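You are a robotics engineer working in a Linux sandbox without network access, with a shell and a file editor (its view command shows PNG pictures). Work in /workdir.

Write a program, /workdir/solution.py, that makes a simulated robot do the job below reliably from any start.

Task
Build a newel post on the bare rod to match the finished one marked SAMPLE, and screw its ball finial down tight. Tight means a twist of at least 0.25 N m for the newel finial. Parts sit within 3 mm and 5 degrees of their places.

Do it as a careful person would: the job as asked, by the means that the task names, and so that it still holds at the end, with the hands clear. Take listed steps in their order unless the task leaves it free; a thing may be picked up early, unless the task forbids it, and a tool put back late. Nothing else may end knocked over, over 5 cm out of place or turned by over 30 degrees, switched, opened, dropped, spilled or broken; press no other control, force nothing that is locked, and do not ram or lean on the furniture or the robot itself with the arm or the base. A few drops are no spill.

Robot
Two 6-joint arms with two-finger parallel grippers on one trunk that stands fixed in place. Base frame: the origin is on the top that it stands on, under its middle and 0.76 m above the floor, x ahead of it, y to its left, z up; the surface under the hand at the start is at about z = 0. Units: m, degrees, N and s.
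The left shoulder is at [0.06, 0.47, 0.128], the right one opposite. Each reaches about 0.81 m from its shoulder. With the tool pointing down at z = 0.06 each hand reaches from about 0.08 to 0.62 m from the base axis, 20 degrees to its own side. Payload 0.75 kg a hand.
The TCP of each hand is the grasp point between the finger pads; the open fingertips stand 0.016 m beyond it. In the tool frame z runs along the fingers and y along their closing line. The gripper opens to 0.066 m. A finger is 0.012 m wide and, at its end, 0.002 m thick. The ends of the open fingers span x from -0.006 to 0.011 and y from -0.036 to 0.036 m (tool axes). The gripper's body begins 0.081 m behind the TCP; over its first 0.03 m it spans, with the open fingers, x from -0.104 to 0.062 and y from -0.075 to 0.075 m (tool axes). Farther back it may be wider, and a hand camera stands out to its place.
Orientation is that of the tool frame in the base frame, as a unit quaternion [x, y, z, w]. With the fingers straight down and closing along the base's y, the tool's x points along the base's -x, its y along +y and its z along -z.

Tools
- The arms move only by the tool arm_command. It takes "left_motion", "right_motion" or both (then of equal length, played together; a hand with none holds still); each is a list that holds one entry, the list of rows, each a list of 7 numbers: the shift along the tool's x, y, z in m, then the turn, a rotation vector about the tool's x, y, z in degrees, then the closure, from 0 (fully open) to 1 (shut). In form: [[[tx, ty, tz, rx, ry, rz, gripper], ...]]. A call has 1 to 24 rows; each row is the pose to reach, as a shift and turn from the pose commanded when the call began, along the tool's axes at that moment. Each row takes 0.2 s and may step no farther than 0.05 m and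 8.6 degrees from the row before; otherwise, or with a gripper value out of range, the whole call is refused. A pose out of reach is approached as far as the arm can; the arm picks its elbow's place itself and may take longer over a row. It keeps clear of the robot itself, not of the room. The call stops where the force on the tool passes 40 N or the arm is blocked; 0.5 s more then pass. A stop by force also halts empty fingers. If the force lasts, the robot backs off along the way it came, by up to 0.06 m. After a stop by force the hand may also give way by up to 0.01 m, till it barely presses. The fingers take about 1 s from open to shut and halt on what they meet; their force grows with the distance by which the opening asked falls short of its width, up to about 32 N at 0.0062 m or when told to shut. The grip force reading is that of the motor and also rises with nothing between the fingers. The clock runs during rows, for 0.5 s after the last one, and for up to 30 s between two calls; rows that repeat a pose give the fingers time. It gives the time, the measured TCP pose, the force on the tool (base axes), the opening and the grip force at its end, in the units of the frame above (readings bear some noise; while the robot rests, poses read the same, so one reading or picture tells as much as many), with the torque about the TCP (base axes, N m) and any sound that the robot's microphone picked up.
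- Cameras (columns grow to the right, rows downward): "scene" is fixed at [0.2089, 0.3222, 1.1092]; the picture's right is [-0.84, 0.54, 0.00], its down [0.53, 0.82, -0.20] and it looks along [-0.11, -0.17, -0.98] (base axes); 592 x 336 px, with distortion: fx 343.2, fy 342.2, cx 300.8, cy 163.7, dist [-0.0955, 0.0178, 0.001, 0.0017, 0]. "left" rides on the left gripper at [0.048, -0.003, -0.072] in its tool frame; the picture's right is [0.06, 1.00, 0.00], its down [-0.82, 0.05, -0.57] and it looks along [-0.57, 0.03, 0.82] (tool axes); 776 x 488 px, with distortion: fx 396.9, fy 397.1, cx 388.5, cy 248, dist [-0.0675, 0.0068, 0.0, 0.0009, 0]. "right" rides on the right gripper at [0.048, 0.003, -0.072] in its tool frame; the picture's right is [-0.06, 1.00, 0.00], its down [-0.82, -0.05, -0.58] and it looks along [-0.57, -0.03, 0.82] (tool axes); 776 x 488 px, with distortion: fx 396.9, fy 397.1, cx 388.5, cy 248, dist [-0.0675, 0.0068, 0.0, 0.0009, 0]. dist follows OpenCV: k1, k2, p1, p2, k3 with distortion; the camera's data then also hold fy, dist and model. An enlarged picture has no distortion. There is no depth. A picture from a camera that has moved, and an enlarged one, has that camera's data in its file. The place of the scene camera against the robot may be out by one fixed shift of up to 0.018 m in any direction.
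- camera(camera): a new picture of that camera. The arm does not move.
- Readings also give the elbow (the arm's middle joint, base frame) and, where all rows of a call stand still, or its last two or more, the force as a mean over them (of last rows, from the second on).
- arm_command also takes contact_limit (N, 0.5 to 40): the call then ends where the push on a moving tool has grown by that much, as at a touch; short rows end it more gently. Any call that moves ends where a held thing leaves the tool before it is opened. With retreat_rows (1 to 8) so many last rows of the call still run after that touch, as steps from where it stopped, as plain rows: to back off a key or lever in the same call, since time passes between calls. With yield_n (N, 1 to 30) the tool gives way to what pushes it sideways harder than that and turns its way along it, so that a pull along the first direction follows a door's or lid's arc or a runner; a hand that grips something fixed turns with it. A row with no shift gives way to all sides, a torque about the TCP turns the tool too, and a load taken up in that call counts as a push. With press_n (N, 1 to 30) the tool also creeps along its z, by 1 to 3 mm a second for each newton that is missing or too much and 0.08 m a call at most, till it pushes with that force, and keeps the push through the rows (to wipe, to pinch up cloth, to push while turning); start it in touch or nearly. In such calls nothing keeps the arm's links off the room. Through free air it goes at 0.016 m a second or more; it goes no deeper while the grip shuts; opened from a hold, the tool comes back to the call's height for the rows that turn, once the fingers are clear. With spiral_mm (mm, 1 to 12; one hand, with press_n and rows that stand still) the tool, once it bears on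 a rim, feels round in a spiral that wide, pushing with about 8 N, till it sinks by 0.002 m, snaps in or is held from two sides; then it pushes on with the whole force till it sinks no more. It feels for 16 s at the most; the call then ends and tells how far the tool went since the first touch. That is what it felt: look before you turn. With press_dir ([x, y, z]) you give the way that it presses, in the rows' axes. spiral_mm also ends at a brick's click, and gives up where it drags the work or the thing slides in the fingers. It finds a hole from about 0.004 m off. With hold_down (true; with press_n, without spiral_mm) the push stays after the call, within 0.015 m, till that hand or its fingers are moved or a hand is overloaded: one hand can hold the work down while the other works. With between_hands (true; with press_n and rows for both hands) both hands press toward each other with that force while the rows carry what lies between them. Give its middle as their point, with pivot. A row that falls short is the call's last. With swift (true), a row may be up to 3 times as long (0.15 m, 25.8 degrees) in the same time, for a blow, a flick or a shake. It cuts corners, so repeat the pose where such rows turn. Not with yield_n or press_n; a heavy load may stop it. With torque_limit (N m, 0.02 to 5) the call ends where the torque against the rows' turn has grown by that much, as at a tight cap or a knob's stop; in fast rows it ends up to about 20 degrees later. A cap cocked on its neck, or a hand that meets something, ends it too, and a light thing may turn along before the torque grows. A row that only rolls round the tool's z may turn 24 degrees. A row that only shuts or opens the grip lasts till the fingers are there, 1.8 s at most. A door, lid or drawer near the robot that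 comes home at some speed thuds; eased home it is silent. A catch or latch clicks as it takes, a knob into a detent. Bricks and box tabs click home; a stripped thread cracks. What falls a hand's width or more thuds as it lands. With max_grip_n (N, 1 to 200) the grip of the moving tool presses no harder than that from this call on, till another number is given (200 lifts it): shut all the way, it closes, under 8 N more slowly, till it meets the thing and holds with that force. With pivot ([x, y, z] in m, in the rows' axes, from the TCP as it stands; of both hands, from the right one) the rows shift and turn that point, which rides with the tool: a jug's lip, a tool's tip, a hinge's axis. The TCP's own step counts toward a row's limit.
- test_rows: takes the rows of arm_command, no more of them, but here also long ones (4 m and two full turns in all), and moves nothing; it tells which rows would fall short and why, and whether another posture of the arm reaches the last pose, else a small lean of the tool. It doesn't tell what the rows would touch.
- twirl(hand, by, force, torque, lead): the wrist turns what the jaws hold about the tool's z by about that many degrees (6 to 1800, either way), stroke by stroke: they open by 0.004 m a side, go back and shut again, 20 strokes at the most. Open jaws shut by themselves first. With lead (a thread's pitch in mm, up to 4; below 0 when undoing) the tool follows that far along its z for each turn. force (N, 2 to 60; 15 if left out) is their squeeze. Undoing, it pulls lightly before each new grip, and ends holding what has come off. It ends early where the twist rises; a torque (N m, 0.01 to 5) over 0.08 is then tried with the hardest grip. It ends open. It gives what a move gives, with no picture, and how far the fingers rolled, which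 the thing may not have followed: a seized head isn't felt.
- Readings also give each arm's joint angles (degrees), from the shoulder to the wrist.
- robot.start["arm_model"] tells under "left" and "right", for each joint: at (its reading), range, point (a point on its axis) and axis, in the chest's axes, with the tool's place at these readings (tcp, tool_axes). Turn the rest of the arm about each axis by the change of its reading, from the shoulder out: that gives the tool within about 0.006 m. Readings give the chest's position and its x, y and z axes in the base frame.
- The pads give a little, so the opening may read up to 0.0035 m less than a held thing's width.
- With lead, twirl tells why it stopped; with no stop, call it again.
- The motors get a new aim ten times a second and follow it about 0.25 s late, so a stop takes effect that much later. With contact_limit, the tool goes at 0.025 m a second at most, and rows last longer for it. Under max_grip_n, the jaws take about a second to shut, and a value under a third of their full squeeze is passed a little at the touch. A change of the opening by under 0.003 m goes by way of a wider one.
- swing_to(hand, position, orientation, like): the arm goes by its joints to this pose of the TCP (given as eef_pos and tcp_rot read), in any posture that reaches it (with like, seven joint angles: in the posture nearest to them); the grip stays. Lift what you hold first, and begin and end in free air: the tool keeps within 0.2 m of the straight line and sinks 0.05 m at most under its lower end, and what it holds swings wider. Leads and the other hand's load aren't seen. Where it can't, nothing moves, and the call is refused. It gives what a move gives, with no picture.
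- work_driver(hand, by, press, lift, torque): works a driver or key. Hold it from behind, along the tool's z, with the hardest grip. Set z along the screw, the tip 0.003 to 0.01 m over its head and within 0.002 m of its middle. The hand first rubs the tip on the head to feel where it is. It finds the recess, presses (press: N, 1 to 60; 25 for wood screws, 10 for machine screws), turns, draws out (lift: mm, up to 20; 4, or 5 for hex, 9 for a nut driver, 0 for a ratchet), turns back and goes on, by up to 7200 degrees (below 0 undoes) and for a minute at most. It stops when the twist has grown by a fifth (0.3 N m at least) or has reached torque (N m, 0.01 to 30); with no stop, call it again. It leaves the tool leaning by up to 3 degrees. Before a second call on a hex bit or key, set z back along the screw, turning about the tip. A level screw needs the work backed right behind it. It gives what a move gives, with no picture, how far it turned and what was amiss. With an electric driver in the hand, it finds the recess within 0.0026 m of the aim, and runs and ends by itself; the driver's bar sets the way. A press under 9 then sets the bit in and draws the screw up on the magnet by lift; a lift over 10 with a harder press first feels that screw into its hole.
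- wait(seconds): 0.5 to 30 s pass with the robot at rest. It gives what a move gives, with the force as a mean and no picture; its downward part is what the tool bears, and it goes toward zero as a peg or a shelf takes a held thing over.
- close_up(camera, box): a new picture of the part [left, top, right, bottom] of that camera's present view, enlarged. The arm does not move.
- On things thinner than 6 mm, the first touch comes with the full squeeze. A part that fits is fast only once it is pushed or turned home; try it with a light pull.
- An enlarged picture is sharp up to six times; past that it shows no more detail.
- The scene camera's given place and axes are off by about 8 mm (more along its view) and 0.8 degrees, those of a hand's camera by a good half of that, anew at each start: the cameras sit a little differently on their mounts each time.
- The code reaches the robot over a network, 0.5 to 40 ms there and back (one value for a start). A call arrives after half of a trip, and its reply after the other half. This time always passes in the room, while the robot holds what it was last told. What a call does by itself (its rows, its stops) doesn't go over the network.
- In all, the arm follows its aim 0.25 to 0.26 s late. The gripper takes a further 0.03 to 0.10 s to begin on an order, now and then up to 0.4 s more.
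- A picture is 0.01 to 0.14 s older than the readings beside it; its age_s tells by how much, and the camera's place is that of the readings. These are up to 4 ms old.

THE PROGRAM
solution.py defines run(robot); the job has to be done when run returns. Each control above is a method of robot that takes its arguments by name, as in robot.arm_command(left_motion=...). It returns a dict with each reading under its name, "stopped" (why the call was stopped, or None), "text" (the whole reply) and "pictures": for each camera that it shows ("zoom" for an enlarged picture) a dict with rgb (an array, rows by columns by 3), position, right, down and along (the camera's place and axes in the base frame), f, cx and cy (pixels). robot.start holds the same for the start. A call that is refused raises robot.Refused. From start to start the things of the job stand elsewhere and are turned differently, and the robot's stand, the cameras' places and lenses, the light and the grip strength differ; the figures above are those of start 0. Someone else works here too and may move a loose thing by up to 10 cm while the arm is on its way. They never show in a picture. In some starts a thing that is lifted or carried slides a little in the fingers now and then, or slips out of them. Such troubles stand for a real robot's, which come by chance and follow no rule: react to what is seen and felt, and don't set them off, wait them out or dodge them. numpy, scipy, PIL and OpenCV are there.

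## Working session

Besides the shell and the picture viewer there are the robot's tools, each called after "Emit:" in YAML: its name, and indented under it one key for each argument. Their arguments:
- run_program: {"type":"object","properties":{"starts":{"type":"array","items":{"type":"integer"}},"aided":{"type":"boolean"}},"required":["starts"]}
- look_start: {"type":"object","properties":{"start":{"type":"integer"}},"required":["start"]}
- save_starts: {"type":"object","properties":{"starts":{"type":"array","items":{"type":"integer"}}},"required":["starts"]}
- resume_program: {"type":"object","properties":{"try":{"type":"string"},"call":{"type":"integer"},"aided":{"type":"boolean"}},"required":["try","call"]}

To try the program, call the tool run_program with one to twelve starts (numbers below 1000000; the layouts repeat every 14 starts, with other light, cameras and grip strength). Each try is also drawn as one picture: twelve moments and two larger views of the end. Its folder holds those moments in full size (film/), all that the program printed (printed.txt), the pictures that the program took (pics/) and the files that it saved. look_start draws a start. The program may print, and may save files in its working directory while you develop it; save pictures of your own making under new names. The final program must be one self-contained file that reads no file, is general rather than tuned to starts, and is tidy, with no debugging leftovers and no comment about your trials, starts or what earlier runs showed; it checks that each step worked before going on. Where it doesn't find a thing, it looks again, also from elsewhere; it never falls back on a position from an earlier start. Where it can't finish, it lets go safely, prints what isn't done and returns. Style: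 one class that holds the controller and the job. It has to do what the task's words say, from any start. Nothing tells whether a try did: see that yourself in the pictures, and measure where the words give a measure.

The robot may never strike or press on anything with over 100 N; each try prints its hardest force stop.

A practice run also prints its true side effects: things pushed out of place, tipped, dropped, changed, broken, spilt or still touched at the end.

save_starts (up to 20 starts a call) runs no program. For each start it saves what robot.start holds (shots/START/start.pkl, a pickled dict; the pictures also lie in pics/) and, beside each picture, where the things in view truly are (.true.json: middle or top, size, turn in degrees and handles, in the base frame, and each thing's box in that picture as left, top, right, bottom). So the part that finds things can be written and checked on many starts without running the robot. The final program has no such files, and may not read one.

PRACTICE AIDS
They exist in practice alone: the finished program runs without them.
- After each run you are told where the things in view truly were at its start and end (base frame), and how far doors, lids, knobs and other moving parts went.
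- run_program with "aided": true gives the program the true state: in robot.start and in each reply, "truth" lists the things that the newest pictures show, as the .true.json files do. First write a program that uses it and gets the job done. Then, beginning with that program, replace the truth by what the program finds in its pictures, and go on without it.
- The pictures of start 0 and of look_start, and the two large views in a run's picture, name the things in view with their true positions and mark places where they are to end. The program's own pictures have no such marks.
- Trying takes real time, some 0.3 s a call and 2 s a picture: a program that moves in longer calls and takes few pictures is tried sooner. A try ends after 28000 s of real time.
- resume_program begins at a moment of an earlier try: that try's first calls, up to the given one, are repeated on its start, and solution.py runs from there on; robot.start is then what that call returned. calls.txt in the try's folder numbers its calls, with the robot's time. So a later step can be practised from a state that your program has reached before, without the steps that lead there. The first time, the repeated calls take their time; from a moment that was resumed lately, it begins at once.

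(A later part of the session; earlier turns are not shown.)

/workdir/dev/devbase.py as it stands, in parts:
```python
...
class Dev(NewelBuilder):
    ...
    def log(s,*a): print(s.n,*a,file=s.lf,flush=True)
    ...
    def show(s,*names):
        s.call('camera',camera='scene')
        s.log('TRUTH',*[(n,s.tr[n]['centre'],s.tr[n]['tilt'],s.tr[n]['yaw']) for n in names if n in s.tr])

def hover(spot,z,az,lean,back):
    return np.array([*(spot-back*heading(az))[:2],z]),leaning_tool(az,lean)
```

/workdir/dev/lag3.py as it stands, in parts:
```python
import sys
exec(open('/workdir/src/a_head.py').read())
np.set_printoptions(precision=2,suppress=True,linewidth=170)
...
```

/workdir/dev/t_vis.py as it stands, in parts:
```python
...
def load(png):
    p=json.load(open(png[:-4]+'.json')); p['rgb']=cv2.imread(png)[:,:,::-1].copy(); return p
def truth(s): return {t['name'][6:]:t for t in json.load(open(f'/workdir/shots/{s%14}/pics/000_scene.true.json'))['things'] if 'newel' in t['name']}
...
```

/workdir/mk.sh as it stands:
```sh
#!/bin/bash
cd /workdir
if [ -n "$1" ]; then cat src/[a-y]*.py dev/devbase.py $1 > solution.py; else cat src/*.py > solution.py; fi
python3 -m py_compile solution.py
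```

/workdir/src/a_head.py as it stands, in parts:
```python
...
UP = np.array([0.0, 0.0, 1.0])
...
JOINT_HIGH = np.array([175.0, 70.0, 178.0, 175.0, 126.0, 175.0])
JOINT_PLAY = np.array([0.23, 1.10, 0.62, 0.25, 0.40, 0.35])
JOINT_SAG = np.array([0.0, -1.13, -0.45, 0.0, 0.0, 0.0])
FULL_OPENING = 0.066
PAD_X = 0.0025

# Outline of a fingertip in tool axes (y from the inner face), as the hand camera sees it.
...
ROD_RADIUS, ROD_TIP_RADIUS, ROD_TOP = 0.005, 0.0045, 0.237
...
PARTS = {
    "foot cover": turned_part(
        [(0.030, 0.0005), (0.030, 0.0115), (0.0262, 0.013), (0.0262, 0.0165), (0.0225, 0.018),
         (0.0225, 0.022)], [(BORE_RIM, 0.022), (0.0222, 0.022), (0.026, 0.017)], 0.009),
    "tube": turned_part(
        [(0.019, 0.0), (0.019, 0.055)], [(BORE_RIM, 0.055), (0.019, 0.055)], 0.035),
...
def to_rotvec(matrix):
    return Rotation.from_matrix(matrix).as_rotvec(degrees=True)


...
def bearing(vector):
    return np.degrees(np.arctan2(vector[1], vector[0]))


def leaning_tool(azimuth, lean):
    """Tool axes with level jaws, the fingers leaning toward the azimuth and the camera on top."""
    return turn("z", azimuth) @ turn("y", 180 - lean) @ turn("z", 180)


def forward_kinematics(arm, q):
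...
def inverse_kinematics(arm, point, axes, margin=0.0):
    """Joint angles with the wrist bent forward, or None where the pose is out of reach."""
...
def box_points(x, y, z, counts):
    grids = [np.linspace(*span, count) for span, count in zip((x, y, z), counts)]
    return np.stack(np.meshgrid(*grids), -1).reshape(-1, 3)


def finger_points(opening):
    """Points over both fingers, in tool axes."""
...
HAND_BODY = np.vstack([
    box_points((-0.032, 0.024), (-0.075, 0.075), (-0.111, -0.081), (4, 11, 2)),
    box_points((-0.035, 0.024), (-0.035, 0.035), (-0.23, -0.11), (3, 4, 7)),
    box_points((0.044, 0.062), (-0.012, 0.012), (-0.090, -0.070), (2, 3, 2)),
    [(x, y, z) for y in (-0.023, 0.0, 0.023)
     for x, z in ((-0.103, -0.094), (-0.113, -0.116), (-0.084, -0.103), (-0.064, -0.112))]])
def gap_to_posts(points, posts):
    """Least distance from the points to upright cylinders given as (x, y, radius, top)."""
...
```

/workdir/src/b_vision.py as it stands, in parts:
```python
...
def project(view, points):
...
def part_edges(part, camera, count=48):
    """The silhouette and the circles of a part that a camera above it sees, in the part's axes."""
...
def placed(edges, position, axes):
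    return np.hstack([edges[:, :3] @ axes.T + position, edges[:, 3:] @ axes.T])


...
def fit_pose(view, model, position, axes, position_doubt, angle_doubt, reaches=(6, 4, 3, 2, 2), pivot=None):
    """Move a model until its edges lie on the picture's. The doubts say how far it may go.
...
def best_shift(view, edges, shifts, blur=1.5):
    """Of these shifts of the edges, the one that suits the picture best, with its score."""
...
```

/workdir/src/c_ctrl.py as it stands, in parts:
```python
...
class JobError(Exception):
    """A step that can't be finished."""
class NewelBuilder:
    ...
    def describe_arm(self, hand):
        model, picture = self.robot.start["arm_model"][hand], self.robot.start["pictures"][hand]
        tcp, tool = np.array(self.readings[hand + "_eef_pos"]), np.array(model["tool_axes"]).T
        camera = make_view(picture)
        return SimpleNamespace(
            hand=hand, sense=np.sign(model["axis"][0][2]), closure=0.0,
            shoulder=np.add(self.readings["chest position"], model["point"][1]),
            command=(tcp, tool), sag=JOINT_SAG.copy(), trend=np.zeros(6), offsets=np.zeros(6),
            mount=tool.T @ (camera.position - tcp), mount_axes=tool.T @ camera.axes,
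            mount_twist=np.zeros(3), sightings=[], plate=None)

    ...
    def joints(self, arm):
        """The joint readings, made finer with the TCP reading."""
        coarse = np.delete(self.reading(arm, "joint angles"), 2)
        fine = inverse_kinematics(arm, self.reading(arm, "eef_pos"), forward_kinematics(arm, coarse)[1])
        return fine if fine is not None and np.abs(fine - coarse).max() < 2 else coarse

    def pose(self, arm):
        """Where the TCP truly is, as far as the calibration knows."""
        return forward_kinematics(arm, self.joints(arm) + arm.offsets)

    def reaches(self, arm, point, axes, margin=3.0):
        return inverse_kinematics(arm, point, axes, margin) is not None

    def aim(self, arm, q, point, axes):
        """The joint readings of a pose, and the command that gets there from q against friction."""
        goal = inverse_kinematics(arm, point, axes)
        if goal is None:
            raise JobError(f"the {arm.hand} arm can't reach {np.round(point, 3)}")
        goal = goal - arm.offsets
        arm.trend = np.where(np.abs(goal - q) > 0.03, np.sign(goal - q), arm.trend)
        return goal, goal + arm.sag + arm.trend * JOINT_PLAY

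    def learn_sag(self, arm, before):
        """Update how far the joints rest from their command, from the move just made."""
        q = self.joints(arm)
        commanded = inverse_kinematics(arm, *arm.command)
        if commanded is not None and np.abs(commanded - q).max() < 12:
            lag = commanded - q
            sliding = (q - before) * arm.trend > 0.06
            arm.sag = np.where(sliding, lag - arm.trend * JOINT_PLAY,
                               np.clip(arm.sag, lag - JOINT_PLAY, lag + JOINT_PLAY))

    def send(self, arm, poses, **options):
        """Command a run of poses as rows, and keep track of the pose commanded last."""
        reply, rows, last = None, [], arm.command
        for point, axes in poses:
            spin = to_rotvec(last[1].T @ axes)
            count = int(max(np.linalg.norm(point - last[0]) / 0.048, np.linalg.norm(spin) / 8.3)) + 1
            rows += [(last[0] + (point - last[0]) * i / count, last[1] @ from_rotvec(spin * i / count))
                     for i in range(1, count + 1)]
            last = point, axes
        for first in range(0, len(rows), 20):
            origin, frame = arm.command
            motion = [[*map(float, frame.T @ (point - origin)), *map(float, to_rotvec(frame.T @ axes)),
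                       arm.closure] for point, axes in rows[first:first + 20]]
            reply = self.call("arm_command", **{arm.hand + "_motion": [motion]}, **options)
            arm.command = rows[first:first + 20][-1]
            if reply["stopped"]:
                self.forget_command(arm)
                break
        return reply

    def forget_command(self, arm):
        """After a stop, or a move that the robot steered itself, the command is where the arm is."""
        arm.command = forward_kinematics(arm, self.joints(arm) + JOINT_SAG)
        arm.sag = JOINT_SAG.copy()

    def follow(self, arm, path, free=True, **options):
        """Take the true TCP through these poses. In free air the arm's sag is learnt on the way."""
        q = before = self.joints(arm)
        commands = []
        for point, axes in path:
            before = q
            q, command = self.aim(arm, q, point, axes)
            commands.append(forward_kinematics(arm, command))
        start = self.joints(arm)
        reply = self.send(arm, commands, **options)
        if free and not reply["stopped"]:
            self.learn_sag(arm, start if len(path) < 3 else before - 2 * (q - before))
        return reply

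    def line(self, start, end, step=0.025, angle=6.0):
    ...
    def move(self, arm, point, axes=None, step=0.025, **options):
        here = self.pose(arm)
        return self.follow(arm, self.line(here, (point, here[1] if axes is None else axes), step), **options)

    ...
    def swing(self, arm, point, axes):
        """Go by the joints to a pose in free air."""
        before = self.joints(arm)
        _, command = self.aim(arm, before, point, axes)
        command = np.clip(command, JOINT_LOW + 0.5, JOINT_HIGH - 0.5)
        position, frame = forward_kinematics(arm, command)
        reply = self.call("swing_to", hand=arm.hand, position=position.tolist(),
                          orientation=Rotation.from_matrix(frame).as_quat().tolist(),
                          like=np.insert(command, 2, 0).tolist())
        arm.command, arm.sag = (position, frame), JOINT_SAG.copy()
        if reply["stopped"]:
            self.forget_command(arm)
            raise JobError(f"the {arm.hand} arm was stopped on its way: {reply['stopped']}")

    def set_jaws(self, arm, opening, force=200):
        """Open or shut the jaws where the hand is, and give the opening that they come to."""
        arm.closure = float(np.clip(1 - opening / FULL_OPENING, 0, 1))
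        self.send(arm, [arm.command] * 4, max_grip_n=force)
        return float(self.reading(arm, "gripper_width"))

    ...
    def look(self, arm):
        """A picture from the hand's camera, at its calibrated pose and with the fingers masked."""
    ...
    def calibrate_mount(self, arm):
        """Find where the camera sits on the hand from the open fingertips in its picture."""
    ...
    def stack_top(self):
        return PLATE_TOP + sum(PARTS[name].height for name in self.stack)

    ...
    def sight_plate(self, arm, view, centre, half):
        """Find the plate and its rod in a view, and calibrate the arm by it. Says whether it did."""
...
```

```bash
cd /workdir
python3 - <<'EOF'
s=open('src/a_head.py').read()
s=s.replace("""JOINT_PLAY = np.array([0.23, 1.10, 0.62, 0.25, 0.40, 0.35])
JOINT_SAG = np.array([0.0, -1.13, -0.45, 0.0, 0.0, 0.0])
FULL_OPENING = 0.066
PAD_X = 0.0025
""","""JOINT_PLAY = np.array([0.13, 0.92, 0.50, 0.13, 0.20, 0.18])
JOINT_SAG = np.array([0.0, -1.13, -0.45, 0.0, 0.0, 0.0])
JOINT_SCATTER = np.array([0.09, 0.14, 0.21, 0.16, 0.18, 0.14])
SAG_PER_METRE = np.array([0.2, 3.0, 2.0, 1.0, 1.0, 1.0])
FULL_OPENING = 0.066
PAD_X = 0.0025
PINCH = np.array([PAD_X, 0.0, 0.009])

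# The robot's own mast and arm bases, as upright cylinders (x, y, radius, top).
ROBOT_POSTS = [(0.0, 0.0, 0.05, 0.04), (0.0, 0.0, 0.035, 0.09), (0.0, 0.0, 0.022, 1.0),
               (0.06, 0.47, 0.105, 0.025), (0.06, 0.47, 0.075, 0.16),
               (0.06, -0.47, 0.105, 0.025), (0.06, -0.47, 0.075, 0.16)]
""")
open('src/a_head.py','w').write(s)
s=open('src/c_ctrl.py').read()
s=s.replace("command=(tcp, tool), sag=JOINT_SAG.copy(), trend=np.zeros(6), offsets=np.zeros(6),",
"""command=(tcp, tool), trend=np.zeros(6), offsets=np.zeros(6), held=None,
            lag=np.stack([JOINT_SAG, JOINT_PLAY], 1),
            lag_doubt=np.array([np.diag([0.2, 0.03 + 0.15 * play]) ** 2 for play in JOINT_PLAY]),""")
s=s.replace("return goal, goal + arm.sag + arm.trend * JOINT_PLAY","return goal, goal + arm.lag[:, 0] + arm.trend * arm.lag[:, 1]")
a=s.index("    def learn_sag"); b=s.index("    def send")
s=s[:a]+'''    def learn_lag(self, arm, before):
        """Update each joint's sag and play from the move just made, as a Kalman filter does."""
        q, commanded = self.joints(arm), inverse_kinematics(arm, *arm.command)
        if commanded is None or np.abs(commanded - q).max() > 12:
            return
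        for joint, (lag, doubt) in enumerate(zip(arm.lag, arm.lag_doubt)):
            share = np.array([1.0, arm.trend[joint]])
            surprise = commanded[joint] - q[joint] - share @ lag
            sliding = (q[joint] - before[joint]) * arm.trend[joint] > 0.08
            if sliding or surprise * arm.trend[joint] > 0:
                gain = doubt @ share / (share @ doubt @ share + JOINT_SCATTER[joint] ** 2)
                lag += gain * surprise
                doubt -= np.outer(gain, share @ doubt)

    def doubt_sag(self, arm, distance):
        """The sag changes with the posture, and with the load as if the hand had gone some way."""
        arm.lag_doubt[:, 0, 0] += (distance * SAG_PER_METRE) ** 2 + 0.02**2

'''+s[b:]
s=s.replace("""        arm.command = forward_kinematics(arm, self.joints(arm) + JOINT_SAG)
        arm.sag = JOINT_SAG.copy()
""","""        arm.command = forward_kinematics(arm, self.joints(arm))
        self.doubt_sag(arm, 0.1)
""")
s=s.replace("""        start = self.joints(arm)
        reply = self.send(arm, commands, **options)
        if free and not reply["stopped"]:
            self.learn_sag(arm, start if len(path) < 3 else before - 2 * (q - before))
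""","""        start = self.joints(arm)
        self.doubt_sag(arm, np.linalg.norm(path[-1][0] - self.pose(arm)[0]))
        reply = self.send(arm, commands, **options)
        if free and not reply["stopped"]:
            self.learn_lag(arm, start)
""").replace("""        q = before = self.joints(arm)
        commands = []
        for point, axes in path:
            before = q
""","""        q, commands = self.joints(arm), []
        for point, axes in path:
""")
s=s.replace("arm.command, arm.sag = (position, frame), JOINT_SAG.copy()","arm.command = position, frame\n        self.doubt_sag(arm, 0.2)")
s=s.replace("""            raise JobError(f"the {arm.hand} arm was stopped on its way: {reply['stopped']}")
""","""            raise JobError(f"the {arm.hand} arm was stopped on its way: {reply['stopped']}")
        self.learn_lag(arm, before)
""")
open('src/c_ctrl.py','w').write(s)
EOF
cat > src/d_job.py <<'EOF'
    # ------------------------------------------------------------ picking up

    def obstacles(self, arm, but=None):
        """Everything known to stand on the bench, as upright cylinders."""
        posts = [(*place[:2], PARTS[name].radius, place[2] + PARTS[name].height)
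                 for name, place in self.loose.items() if name != but]
        rod = arm.plate.position[:2]
        return posts + ROBOT_POSTS + [(*rod, ROD_RADIUS + 0.005, ROD_TOP), (*rod, 0.031, self.stack_top())]

    def grip_point(self, name, place, tool):
        """Where the TCP goes to hold a standing part, with the fingertips just off the ground."""
        tips = np.array([[-0.005, 0, 0.016], [0.010, 0, 0.016]]) - PINCH
        height = max(PARTS[name].grip, 0.001 - (tips @ tool[2]).min())
        return place + height * UP - tool @ PINCH

    def opening_for(self, name):
        return min(2 * PARTS[name].radius + 0.016, FULL_OPENING)

    def room_for_grip(self, arm, name, tool):
        """How far the hand stays from everything else when it holds the part with these axes."""
        tcp = self.grip_point(name, self.loose[name], tool)
        if not all(self.reaches(arm, tcp + height * UP, tool, 5) for height in (0, 0.1, 0.2)):
            return -1.0
        posts = self.obstacles(arm, name)
        body = HAND_BODY @ tool.T + tcp
        fingers = finger_points(self.opening_for(name)) @ tool.T + tcp
        return min(gap_to_posts(body, posts) - 0.004, body[:, 2].min() - 0.014, gap_to_posts(fingers, posts))

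    def plan_grip(self, arm, name, leans):
        """The tool's axes for picking a part up: the first of these leans that leaves room."""
        plans = []
        for lean in leans:
            for azimuth in range(-180, 180, 5):
                tool = leaning_tool(azimuth, lean)
                room = self.room_for_grip(arm, name, tool)
                if room > 0:
                    q = inverse_kinematics(arm, self.grip_point(name, self.loose[name], tool), tool)
                    effort = np.abs(q - self.joints(arm))[3:].max()
                    plans.append((min(room, 0.012) - 0.00002 * effort - 0.00012 * abs(lean - leans[0]), tool))
        if not plans:
            raise JobError(f"no room to take hold of the {name}")
        return max(plans, key=lambda plan: plan[0])[1]

    def fit_part(self, view, name, position, search):
        """Fit a standing part to a view, within `search` of where it is expected."""
        part, count = PARTS[name], 2 * int(search / 0.0007) + 1
        edges = placed(part_edges(part, view.position - position), position, np.eye(3))
        shift, _ = best_shift(view, edges, box_points((-search, search), (-search, search), (0, 0), (count, count, 1)))
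        return fit_pose(view, lambda camera: part_edges(part, camera), position + shift, np.eye(3),
                        (0.004, 0.004, 0.002), 0.01)

    def pick(self, arm, name, leans, force=200):
        tool = self.plan_grip(arm, name, leans)
        arm.closure = 1 - self.opening_for(name) / FULL_OPENING
        self.swing(arm, self.grip_point(name, self.loose[name], tool) + 0.2 * UP, tool)
        for height, step, search in ((0.1, 0.03, 0.025), (0.04, 0.02, 0.006), (0.02, 0.007, 0.003), (0, 0.005, 0.003)):
            self.move(arm, self.grip_point(name, self.loose[name], tool) + height * UP, tool, step)
            self.loose[name] = self.fit_part(self.look(arm), name, self.loose[name], search).position
        width = self.set_jaws(arm, 0, force)
        place = self.fit_part(self.look(arm), name, self.loose[name], 0.004).position
        tcp, tool = self.pose(arm)
        arm.held = SimpleNamespace(name=name, position=tool.T @ (place - tcp), axes=tool.T, width=width)
        self.doubt_sag(arm, 0.1)
EOF
cat > dev/e8.py <<'EOF'
def run(robot):
    d=Dev(robot); L,R=d.arms
    c=np.array([*d.tr['foot plate']['centre'][:2],0])
    for k,(az,lean,back,z) in enumerate(((-105,40,.06,.33),(-150,45,.05,.29),(-125,25,.04,.28))):
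        d.swing(L,*hover(c,z,az,lean,back))
        if k==0: m=L.mount; d.log('mount',d.calibrate_mount(L),(L.mount-m)*1000)
        d.log('plate',d.sight_plate(L,d.look(L),c,0.07),L.offsets,L.mount_twist,L.plate and (L.plate.position-c)*1000)
    for i,name in enumerate(['foot cover','tube','collar','urn','bead','neck ring','finial']):
        d.show(name)
        d.loose={n:np.array([*d.tr[n]['centre'][:2],d.tr[n]['foot_top_z'][0]]) for n in PARTS}
        try: d.pick(L,name,(45,38,30,24,18))
        except JobError as e: print(name,e); continue
        p,A=d.pose(L); d.show(name); d.log('HELD',name,L.held.position*1000,L.held.width)
        w=L.held.width; out='ok'
        if w<2*PARTS[name].radius-.006: print(name,'bad grip',w); break
        for k,q in enumerate((p+.05*UP,p+.12*UP,p+.24*UP,p+.24*UP+[.06,-.03,0],p+.24*UP,p+.02*UP)):
            r=d.move(L,q,A,.02); d.show(name); d.look(L)
            t=np.array(d.tr[name]['centre'])-d.pose(L)[0]
            if k==0: t0=t
            if r['stopped']: out='LOST at leg %d z %.3f -> %s tilt %s'%(k,d.pose(L)[0][2],d.tr[name]['centre'],d.tr[name]['tilt']); break
            if abs(t-t0).max()>.0025 or d.tr[name]['tilt']>3: out='slid by leg %d %s tilt %s'%(k,(t-t0)*1000,d.tr[name]['tilt'])
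        print(name,'az %.0f lean %.0f w %.1f'%(bearing(np.cross(UP,A[:,1])),np.degrees(np.arccos(-A[2,2])),w*1000),out)
        if 'LOST' not in out: d.move(L,p,A,.005,free=False)
        d.set_jaws(L,d.opening_for(name)); d.move(L,p+.22*UP,A,.03)
        if 'LOST' in out and d.tr[name]['tilt']>5: break
EOF
./mk.sh dev/e8.py
```

```text
(no output)
```

Emit:
run_program:
  starts: [5,0,1]
  aided: true

```text
start 5: the program ran to its end; ended at 180 s after 245 calls; force stops 0; side effects: none; picture: runs/013_start5/film.png
truly, at the start (base frame, m): newel foot plate middle [0.156, -0.011, 0.118], turned -90.0 degrees; newel foot cover middle [0.09, 0.125, 0.026], turned -90.0 degrees; newel tube middle [0.16, 0.285, 0.043], turned -90.0 degrees; newel collar middle [0.03, 0.285, 0.023], turned -90.0 degrees; newel urn middle [0.16, 0.2, 0.045], turned -90.0 degrees; newel bead middle [0.078, 0.22, 0.038], turned -90.0 degrees; newel neck ring middle [0.015, 0.165, 0.023], turned -90.0 degrees; newel finial middle [0.17, 0.115, 0.045], turned -90.0 degrees; gear wheel middle [0.512, -0.521, 0.04], turned -90.0 degrees; cement flake middle [0.394, -0.38, 0.002], turned 29.0 degrees; cement flake middle [0.458, -0.39, 0.002], turned 71.0 degrees; cement flake middle [0.448, -0.354, 0.002], turned 48.0 degrees; cement flake middle [0.482, -0.376, 0.002], turned -57.0 degrees; wire end middle [0.461, -0.314, 0.001], turned -47.0 degrees; cement flake middle [0.426, -0.3, 0.002], turned 13.0 degrees; rusty plate middle [0.296, -0.332, 0.002], turned -90.0 degrees
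truly, at the end (base frame, m): newel foot plate middle [0.156, -0.011, 0.118], turned -90.0 degrees; newel foot cover middle [0.089, 0.123, 0.026], turned -90.0 degrees; newel tube middle [0.161, 0.284, 0.043], turned -91.0 degrees; newel collar middle [0.031, 0.284, 0.023], turned -90.0 degrees; newel urn middle [0.16, 0.2, 0.045], turned -90.0 degrees; newel bead middle [0.078, 0.221, 0.038], turned -90.0 degrees; newel neck ring middle [0.014, 0.163, 0.023], turned -89.0 degrees; newel finial middle [0.171, 0.114, 0.045], turned -97.0 degrees; gear wheel middle [0.512, -0.521, 0.04], turned -90.0 degrees; cement flake middle [0.394, -0.38, 0.002], turned 29.0 degrees; cement flake middle [0.458, -0.39, 0.002], turned 71.0 degrees; cement flake middle [0.448, -0.354, 0.002], turned 48.0 degrees; cement flake middle [0.482, -0.376, 0.002], turned -57.0 degrees; wire end middle [0.461, -0.314, 0.001], turned -47.0 degrees; cement flake middle [0.426, -0.3, 0.002], turned 13.0 degrees; rusty plate middle [0.296, -0.332, 0.002], turned -90.0 degrees
foot cover az -5 lean 38 w 59.1 ok
tube az 10 lean 45 w 36.9 ok
collar az -5 lean 38 w 49.6 ok
urn az -5 lean 45 w 56.7 ok
bead az -30 lean 45 w 51.2 ok
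neck ring az -25 lean 38 w 42.5 slid by leg 5 [ 0.3 -1.  -7.4] tilt 4
finial az -0 lean 45 w 46.3 slid by leg 5 [ 0.3 -0.5 -4.1] tilt 1

start 0: the program ran to its end; ended at 184 s after 245 calls; force stops 0; side effects: none; picture: runs/013_start0/film.png
truly, at the start (base frame, m): newel foot plate middle [0.146, -0.022, 0.118], turned -89.0 degrees; newel foot cover middle [0.087, 0.12, 0.026], turned -90.0 degrees; newel tube middle [0.156, 0.28, 0.043], turned -90.0 degrees; newel collar middle [0.026, 0.279, 0.023], turned -90.0 degrees; newel urn middle [0.157, 0.195, 0.045], turned -90.0 degrees; newel bead middle [0.074, 0.214, 0.038], turned -90.0 degrees; newel neck ring middle [0.012, 0.159, 0.023], turned -90.0 degrees; newel finial middle [0.167, 0.11, 0.045], turned -90.0 degrees; gear wheel middle [0.512, -0.521, 0.04], turned -90.0 degrees; cement flake middle [0.394, -0.38, 0.002], turned 29.0 degrees; cement flake middle [0.458, -0.39, 0.002], turned 71.0 degrees; cement flake middle [0.448, -0.354, 0.002], turned 48.0 degrees; cement flake middle [0.482, -0.376, 0.002], turned -57.0 degrees; cement flake middle [0.487, -0.335, 0.002], turned 35.0 degrees; wire end middle [0.461, -0.314, 0.001], turned -47.0 degrees; cement flake middle [0.426, -0.3, 0.002], turned 13.0 degrees
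truly, at the end (base frame, m): newel foot plate middle [0.079, -0.037, 0.118], turned -88.0 degrees; newel foot cover middle [0.087, 0.12, 0.026], turned -90.0 degrees; newel tube middle [0.157, 0.278, 0.043], turned -91.0 degrees; newel collar middle [0.027, 0.281, 0.023], turned -89.0 degrees; newel urn middle [0.156, 0.193, 0.045], turned -90.0 degrees; newel bead middle [0.075, 0.215, 0.038], turned -90.0 degrees; newel neck ring middle [0.012, 0.159, 0.023], turned -90.0 degrees; newel finial middle [0.167, 0.11, 0.045], turned -90.0 degrees; gear wheel middle [0.512, -0.521, 0.04], turned -90.0 degrees; cement flake middle [0.394, -0.38, 0.002], turned 29.0 degrees; cement flake middle [0.458, -0.39, 0.002], turned 71.0 degrees; cement flake middle [0.448, -0.354, 0.002], turned 48.0 degrees; cement flake middle [0.482, -0.376, 0.002], turned -57.0 degrees; cement flake middle [0.487, -0.335, 0.002], turned 35.0 degrees; wire end middle [0.461, -0.314, 0.001], turned -47.0 degrees; cement flake middle [0.426, -0.3, 0.002], turned 13.0 degrees
foot cover az -5 lean 38 w 59.0 slid by leg 2 [2.6 0.4 0.8] tilt 1
tube az 10 lean 45 w 36.7 ok
collar az -5 lean 38 w 50.0 slid by leg 3 [ 3.4 -0.5  2. ] tilt 1
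urn az -5 lean 45 w 56.3 ok
bead az -30 lean 45 w 51.3 slid by leg 4 [3.1 0.8 2.1] tilt 1
neck ring az -25 lean 38 w 42.7 slid by leg 4 [2.7 0.2 2.1] tilt 1
finial az 5 lean 45 w 46.0 ok

start 1: the program ran to its end; ended at 193 s after 245 calls; force stops 0; side effects: none; picture: runs/013_start1/film.png
truly, at the start (base frame, m): newel foot plate middle [0.139, -0.016, 0.118], turned -84.0 degrees; newel foot cover middle [0.09, 0.125, 0.026], turned -90.0 degrees; newel tube middle [0.16, 0.285, 0.043], turned -90.0 degrees; newel collar middle [0.03, 0.285, 0.023], turned -90.0 degrees; newel urn middle [0.16, 0.2, 0.045], turned -90.0 degrees; newel bead middle [0.078, 0.22, 0.038], turned -90.0 degrees; newel neck ring middle [0.015, 0.165, 0.023], turned -90.0 degrees; newel finial middle [0.17, 0.115, 0.045], turned -90.0 degrees; gear wheel middle [0.512, -0.521, 0.04], turned -90.0 degrees; cement flake middle [0.394, -0.38, 0.002], turned 29.0 degrees; cement flake middle [0.458, -0.39, 0.002], turned 71.0 degrees; cement flake middle [0.448, -0.354, 0.002], turned 48.0 degrees; cement flake middle [0.487, -0.335, 0.002], turned 35.0 degrees; wire end middle [0.461, -0.314, 0.001], turned -47.0 degrees; cement flake middle [0.426, -0.3, 0.002], turned 13.0 degrees; rusty plate middle [0.296, -0.332, 0.002], turned -90.0 degrees
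truly, at the end (base frame, m): newel foot plate middle [0.139, -0.016, 0.118], turned -84.0 degrees; newel foot cover middle [0.089, 0.123, 0.026], turned -90.0 degrees; newel tube middle [0.16, 0.284, 0.043], turned -91.0 degrees; newel collar middle [0.029, 0.282, 0.023], turned -91.0 degrees; newel urn middle [0.16, 0.198, 0.045], turned -90.0 degrees; newel bead middle [0.076, 0.217, 0.038], turned -93.0 degrees; newel neck ring middle [0.015, 0.164, 0.023], turned -91.0 degrees; newel finial middle [0.17, 0.114, 0.045], turned -91.0 degrees; gear wheel middle [0.512, -0.521, 0.04], turned -90.0 degrees; cement flake middle [0.394, -0.38, 0.002], turned 29.0 degrees; cement flake middle [0.458, -0.39, 0.002], turned 71.0 degrees; cement flake middle [0.448, -0.354, 0.002], turned 48.0 degrees; cement flake middle [0.487, -0.335, 0.002], turned 35.0 degrees; wire end middle [0.461, -0.314, 0.001], turned -47.0 degrees; cement flake middle [0.426, -0.3, 0.002], turned 13.0 degrees; rusty plate middle [0.296, -0.332, 0.002], turned -90.0 degrees
foot cover az -5 lean 38 w 58.9 ok
tube az 10 lean 45 w 36.8 slid by leg 3 [-2.7  0.  -2.6] tilt 2
collar az -15 lean 38 w 49.1 slid by leg 3 [-0.4  1.1 -2.9] tilt 2
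urn az -5 lean 45 w 56.5 slid by leg 4 [-2.9  1.  -2.3] tilt 1
bead az -35 lean 45 w 51.4 slid by leg 4 [-2.1  2.7 -1.9] tilt 2
neck ring az -35 lean 38 w 42.3 slid by leg 4 [-2.6  1.5 -1.7] tilt 1
finial az 5 lean 45 w 46.1 ok
```

View /workdir/runs/013_start0/film.png

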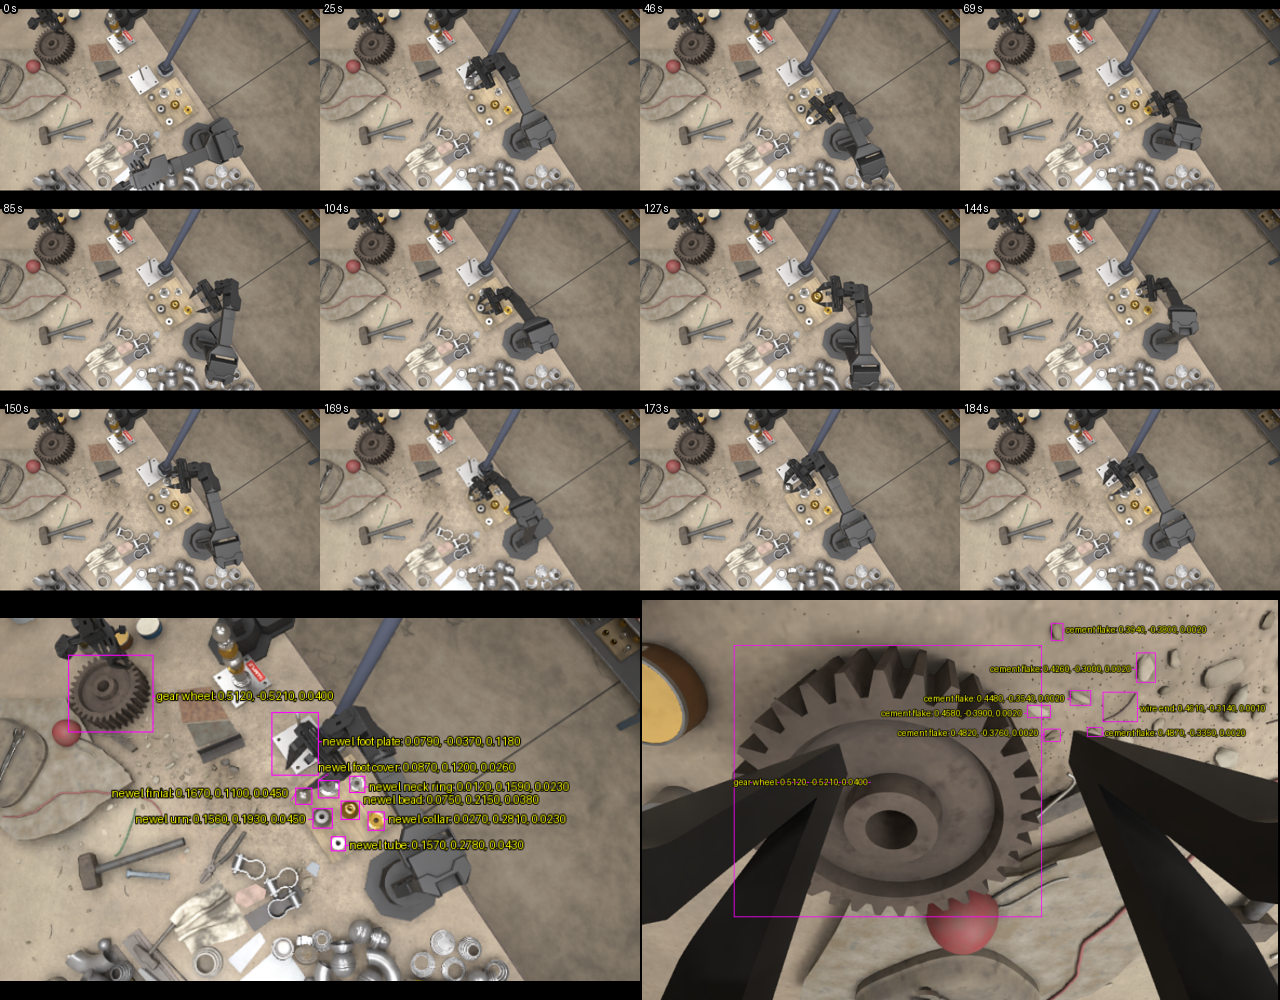

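```bash
cd /workdir && cat > dev/ld.py <<'EOF'
import sys,glob,pickle
exec(open('/workdir/src/a_head.py').read()+open('/workdir/src/b_vision.py').read())
np.set_printoptions(precision=1,suppress=True,linewidth=170)
def lv(f):
    d=pickle.load(open(f,'rb')); v=SimpleNamespace(**d)
    v.rgb=cv2.imdecode(d['png'],1).astype(np.float32)/0.6
    sm=cv2.GaussianBlur(v.rgb,(0,0),0.9); v.gradient=[cv2.Sobel(sm,-1,*o,ksize=3)/8 for o in ((1,0),(0,1))]
    return v
def bgr(v,S=1): return cv2.resize(np.clip(v.rgb[:,:,::-1]*.9,0,255).astype(np.uint8),None,fx=S,fy=S,interpolation=cv2.INTER_CUBIC)
def draw(im,view,edges,fit=None,S=1):
    u=project(view,edges[:,:3])
    for i,a in enumerate(u):
        c=(0,255,0) if fit is None or len(fit.confirmed)!=len(u) or fit.confirmed[i] else ((0,0,255) if fit.visible[i] else (255,0,0))
        cv2.circle(im,(int((a[0]+.5)*S),int((a[1]+.5)*S)),1,c,-1)
def tile(ims,cols,out='/workdir/v.png'):
    H=max(i.shape[0] for i in ims);W=max(i.shape[1] for i in ims); R=-(-len(ims)//cols)
    M=np.zeros((R*H,cols*W,3),np.uint8)
    for k,i in enumerate(ims): M[k//cols*H:k//cols*H+i.shape[0],k%cols*W:k%cols*W+i.shape[1]]=i
    cv2.imwrite(out,M)
EOF
python3 - <<'EOF'
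exec(open('/workdir/dev/ld.py').read())
last=None
for f in sorted(glob.glob('/workdir/runs/013_start0/view*')):
    d=pickle.load(open(f,'rb')); c=d['truth']['foot plate']['centre']
    if c!=last: print(f,c); last=c
EOF
grep -n -A22 "HELD neck" runs/013_start5/dev.log | cut -c1-150
```

```text
/workdir/runs/013_start0/view_003_run.pkl [0.146, -0.022, 0.118]
/workdir/runs/013_start0/view_005_run.pkl [0.089, -0.034, 0.118]
/workdir/runs/013_start0/view_007_run.pkl [0.079, -0.037, 0.118]
136:190 HELD neck ring [-3.8  0.1 16.8] 0.0425
137-191 arm_command l t 141.2 p [ -1.5 167.   80.8] az -25 lean 38.0 F [2.0, -0.5, -8.4] w 42.5 26.9  
138-192 TRUTH ('neck ring', [0.013, 0.164, 0.072], 0, -90.0)
139-194 arm_command l t 143.1 p [ -1.  168.2 152.9] az -25 lean 38.0 F [1.4, -0.3, -8.1] w 42.3 27.1  
140-195 TRUTH ('neck ring', [0.013, 0.165, 0.137], 4, -90.0)
141-197 arm_command l t 144.9 p [ -0.6 169.1 270.6] az -25 lean 38.1 F [0.5, 0.7, -8.1] w 42.3 26.7  
142-198 TRUTH ('neck ring', [0.012, 0.165, 0.255], 4, -90.0)
143-200 arm_command l t 146.3 p [ 59.  139.3 273.2] az -25 lean 38.4 F [2.7, 10.4, -5.9] w 42.3 27.0  
144-201 TRUTH ('neck ring', [0.072, 0.135, 0.258], 4, -90.0)
145-203 arm_command l t 147.7 p [  0.  166.5 271.9] az -25 lean 38.2 F [7.0, 7.6, -7.1] w 42.3 26.8  
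146-204 TRUTH ('neck ring', [0.013, 0.163, 0.256], 4, -90.0)
147-206 arm_command l t 150.6 p [ -1.8 168.   52.1] az -25 lean 38.3 F [-1.0, -2.6, 4.7] w 42.3 26.9  
148-207 TRUTH ('neck ring', [0.013, 0.164, 0.037], 4, -90.0)
149-209 arm_command l t 152.3 p [ -1.2 166.   36.8] az -26 lean 38.7 F [-6.8, 0.7, 17.1] w 42.5 26.1  
150-210 arm_command l t 154.0 p [  0.1 167.8  31.8] az -26 lean 38.2 F [-2.8, -1.3, 3.8] w 60.4 0.2 {'max_grip_n': 200} 
151-211 arm_command l t 156.1 p [  0.8 167.  251. ] az -25 lean 38.2 F [0.2, 0.0, -6.0] w 60.4 0.0  
152-212 TRUTH ('finial', [0.17, 0.115, 0.045], 0, -90.0)
153-213 swing_to l t 157.7 p [160.6 114.5 255.6] az -1 lean 45.1 F [0.3, 10.1, -4.3] w 60.4 0.1  
154-214 arm_command l t 159.0 p [160.8 114.2 155.4] az 0 lean 44.8 F [-1.4, -2.2, 5.3] w 62.6 0.1  
155-216 arm_command l t 160.3 p [154.8 114.8  99.7] az 0 lean 45.2 F [-0.8, -2.5, 4.7] w 62.6 0.1  
156-218 arm_command l t 161.6 p [153.3 116.1  80.3] az 0 lean 45.0 F [-1.8, -3.2, 5.0] w 62.6 0.0  
157-220 arm_command l t 163.2 p [153.  115.   58.5] az -0 lean 45.0 F [-0.9, -3.1, 4.6] w 62.6 0.1  
158-222 arm_command l t 165.1 p [152.5 115.   57.8] az -0 lean 44.9 F [-0.4, 2.2, 5.7] w 46.3 26.6 {'max_grip_n': 200} 
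```

```bash
cd /workdir && python3 - <<'EOF'
exec(open('/workdir/dev/ld.py').read())
tile([bgr(lv('/workdir/runs/013_start0/view_%03d_run.pkl'%k)) for k in (5,7)],2)
EOF
head -9 runs/013_start0/dev.log | cut -c1-150; python3 - <<'EOF'
import pickle
s=pickle.load(open('/workdir/shots/0/start.pkl','rb'))
print([k for k in s]); print(s['text'][:3000])
EOF
```

```text
1 swing_to l t 2.5 p [162.2  37.2 328.7] az -105 lean 39.6 F [0.3, 2.4, 3.1] w 65.9 0.0  
2 mount True [ 2.7 -1.1 -4.4]
3 plate True [-0.   0.1  0.1 -2.3 -0.4 -1.4] [0. 0. 0.] [6.5 7.5 0. ]
4 swing_to l t 4.8 p [188.8   2.1 289.9] az -150 lean 44.7 F [-10.9, 14.7, -8.5] w 65.9 0.0  
5 plate False [-0.   0.1  0.1 -2.3 -0.4 -1.4] [0. 0. 0.] [6.5 7.5 0. ]
6 swing_to l t 6.4 p [168.1   9.3 279.1] az -125 lean 25.4 F [6.6, -15.7, 7.4] w 65.9 0.0  
7 plate False [-0.   0.1  0.1 -2.3 -0.4 -1.4] [0. 0. 0.] [6.5 7.5 0. ]
8 TRUTH ('foot cover', [0.087, 0.12, 0.026], 0, -90.0)
9 swing_to l t 10.5 p [ 78.3 121.1 233.8] az -5 lean 37.8 F [-3.9, -12.2, 2.8] w 65.9 0.0  
['stopped', 'text', 't', 'left_eef_pos', 'left_tcp_rot', 'left_contact_force', 'left_moment', 'left_gripper_width', 'left_finger_force', 'left_joint angles', 'left_elbow', 'right_eef_pos', 'right_tcp_rot', 'right_contact_force', 'right_moment', 'right_gripper_width', 'right_finger_force', 'right_joint angles', 'right_elbow', 'chest position', 'chest axes', 'pictures', 'arm_model']
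t: 0.0
left_eef_pos: [0.3592, 0.4067, 0.3151]
left_tcp_rot: [0.0, 1.0, 0.001, -0.004]
left_contact_force: [-0.3, 0.1, 0.7]
left_moment: [0.02, -0.03, 0.0]
left_gripper_width: 0.0659
left_finger_force: 0.1
left_joint angles: [11.9, -7.7, 0.0, 81.9, 0.1, 106.3, 11.8]
left_elbow: [0.0779, 0.4648, 0.4322]
right_eef_pos: [0.3959, -0.47, 0.2047]
right_tcp_rot: [-0.002, 1.0, -0.002, -0.005]
right_contact_force: [0.8, 0.7, -0.8]
right_moment: [0.03, 0.0, 0.01]
right_gripper_width: 0.0661
right_finger_force: 0.2
right_joint angles: [0.1, -3.9, 0.0, 99.0, -0.2, 85.4, -0.1]
right_elbow: [0.1021, -0.4687, 0.4308]
chest position: [0.0001, -0.0, 0.128]
chest axes: [[1.0, 0.0, 0.0], [0.0, 1.0, 0.0], [0.0, 0.0, 1.0]]
```

View /workdir/v.png

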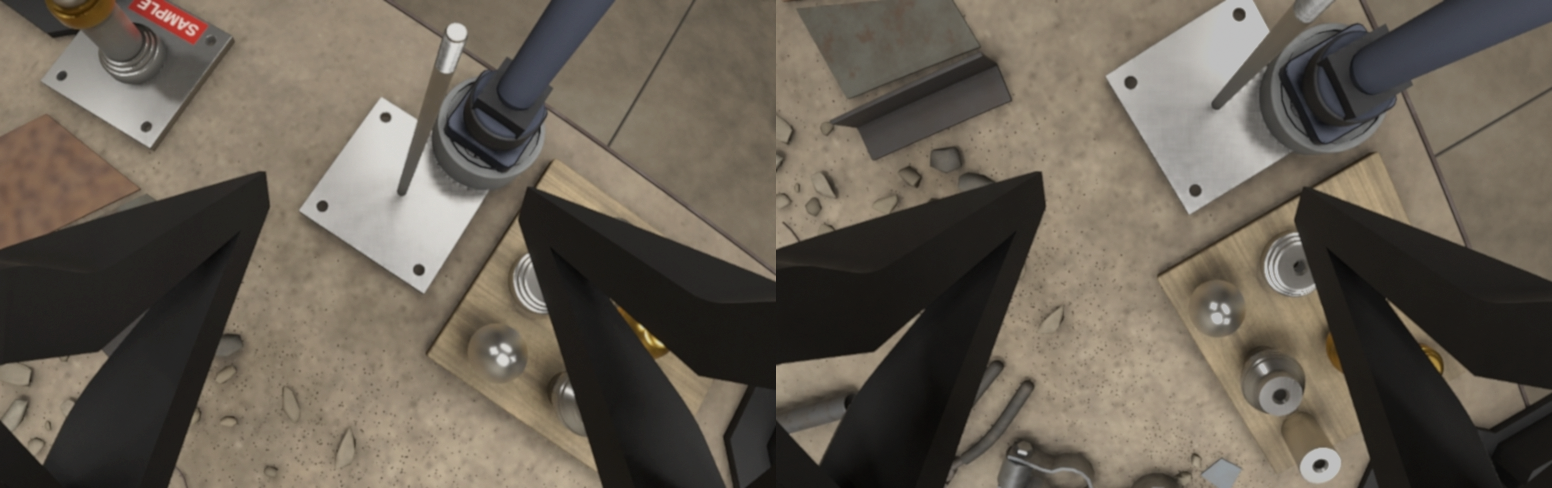

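```bash
cd /workdir && cat > dev/t_hand.py <<'EOF'
exec(open('/workdir/dev/ld.py').read())
import re
run=sys.argv[1]; log=open(run+'/dev.log').read()
ims=[]
for m in re.finditer(r'(\d+) HELD ([a-z ]+) \[(.*?)\]',log):
    n=int(m[1]); name=m[2]; hp=np.array(m[3].split(),float)/1000
    v0=lv(glob.glob(run+'/view_%03d_*'%(n-1))[0]); v=lv(glob.glob(run+'/view_%03d_*'%(n+int(sys.argv[2])))[0])
    p,A=v.tool; part=PARTS[name]
    f=fit_pose(v,lambda c:part_edges(part,c),p+A@hp,A@v0.tool[1].T,.003,3,pivot=part.grip*UP)
    print(name,'sup %.2f'%f.support,(f.position-p-A@hp)*1000,to_rotvec(f.axes),v.truth[name]['tilt'])
    im=bgr(v,2); draw(im,v,placed(part_edges(part,(v.position-f.position)@f.axes),f.position,f.axes),f,2)
    u=(project(v,f.position+part.grip*UP)*2).astype(int); x=np.clip(u[0]-330,0,2000); y=max(u[1]-330,0)
    ims.append(cv2.resize(im[y:y+660,x:x+660],(495,495),interpolation=cv2.INTER_AREA))
tile(ims,4)
EOF
python3 dev/t_hand.py runs/013_start5 9
```

```text
foot cover sup 0.84 [ 0.3 -0.2  0. ] [-0.6 -0.8  0.4] 0
tube sup 1.00 [-0.7 -0.1  0.3] [0.3 0.7 0.2] 1
collar sup 0.91 [-0.1  0.1  0.4] [-0.4  0.3  0.2] 0
urn sup 0.86 [ 0.6 -0.1 -0.1] [-0.2 -0.5  0.1] 0
bead sup 1.00 [-0.  -0.1 -0.2] [-0.2  0.7  0.2] 0
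neck ring sup 0.45 [ 1.1  0.6 -2.7] [ 4.6 -4.4  0.2] 4
finial sup 0.92 [ 0.7 -0.2 -0.4] [-0.3 -0.8  0. ] 0
```

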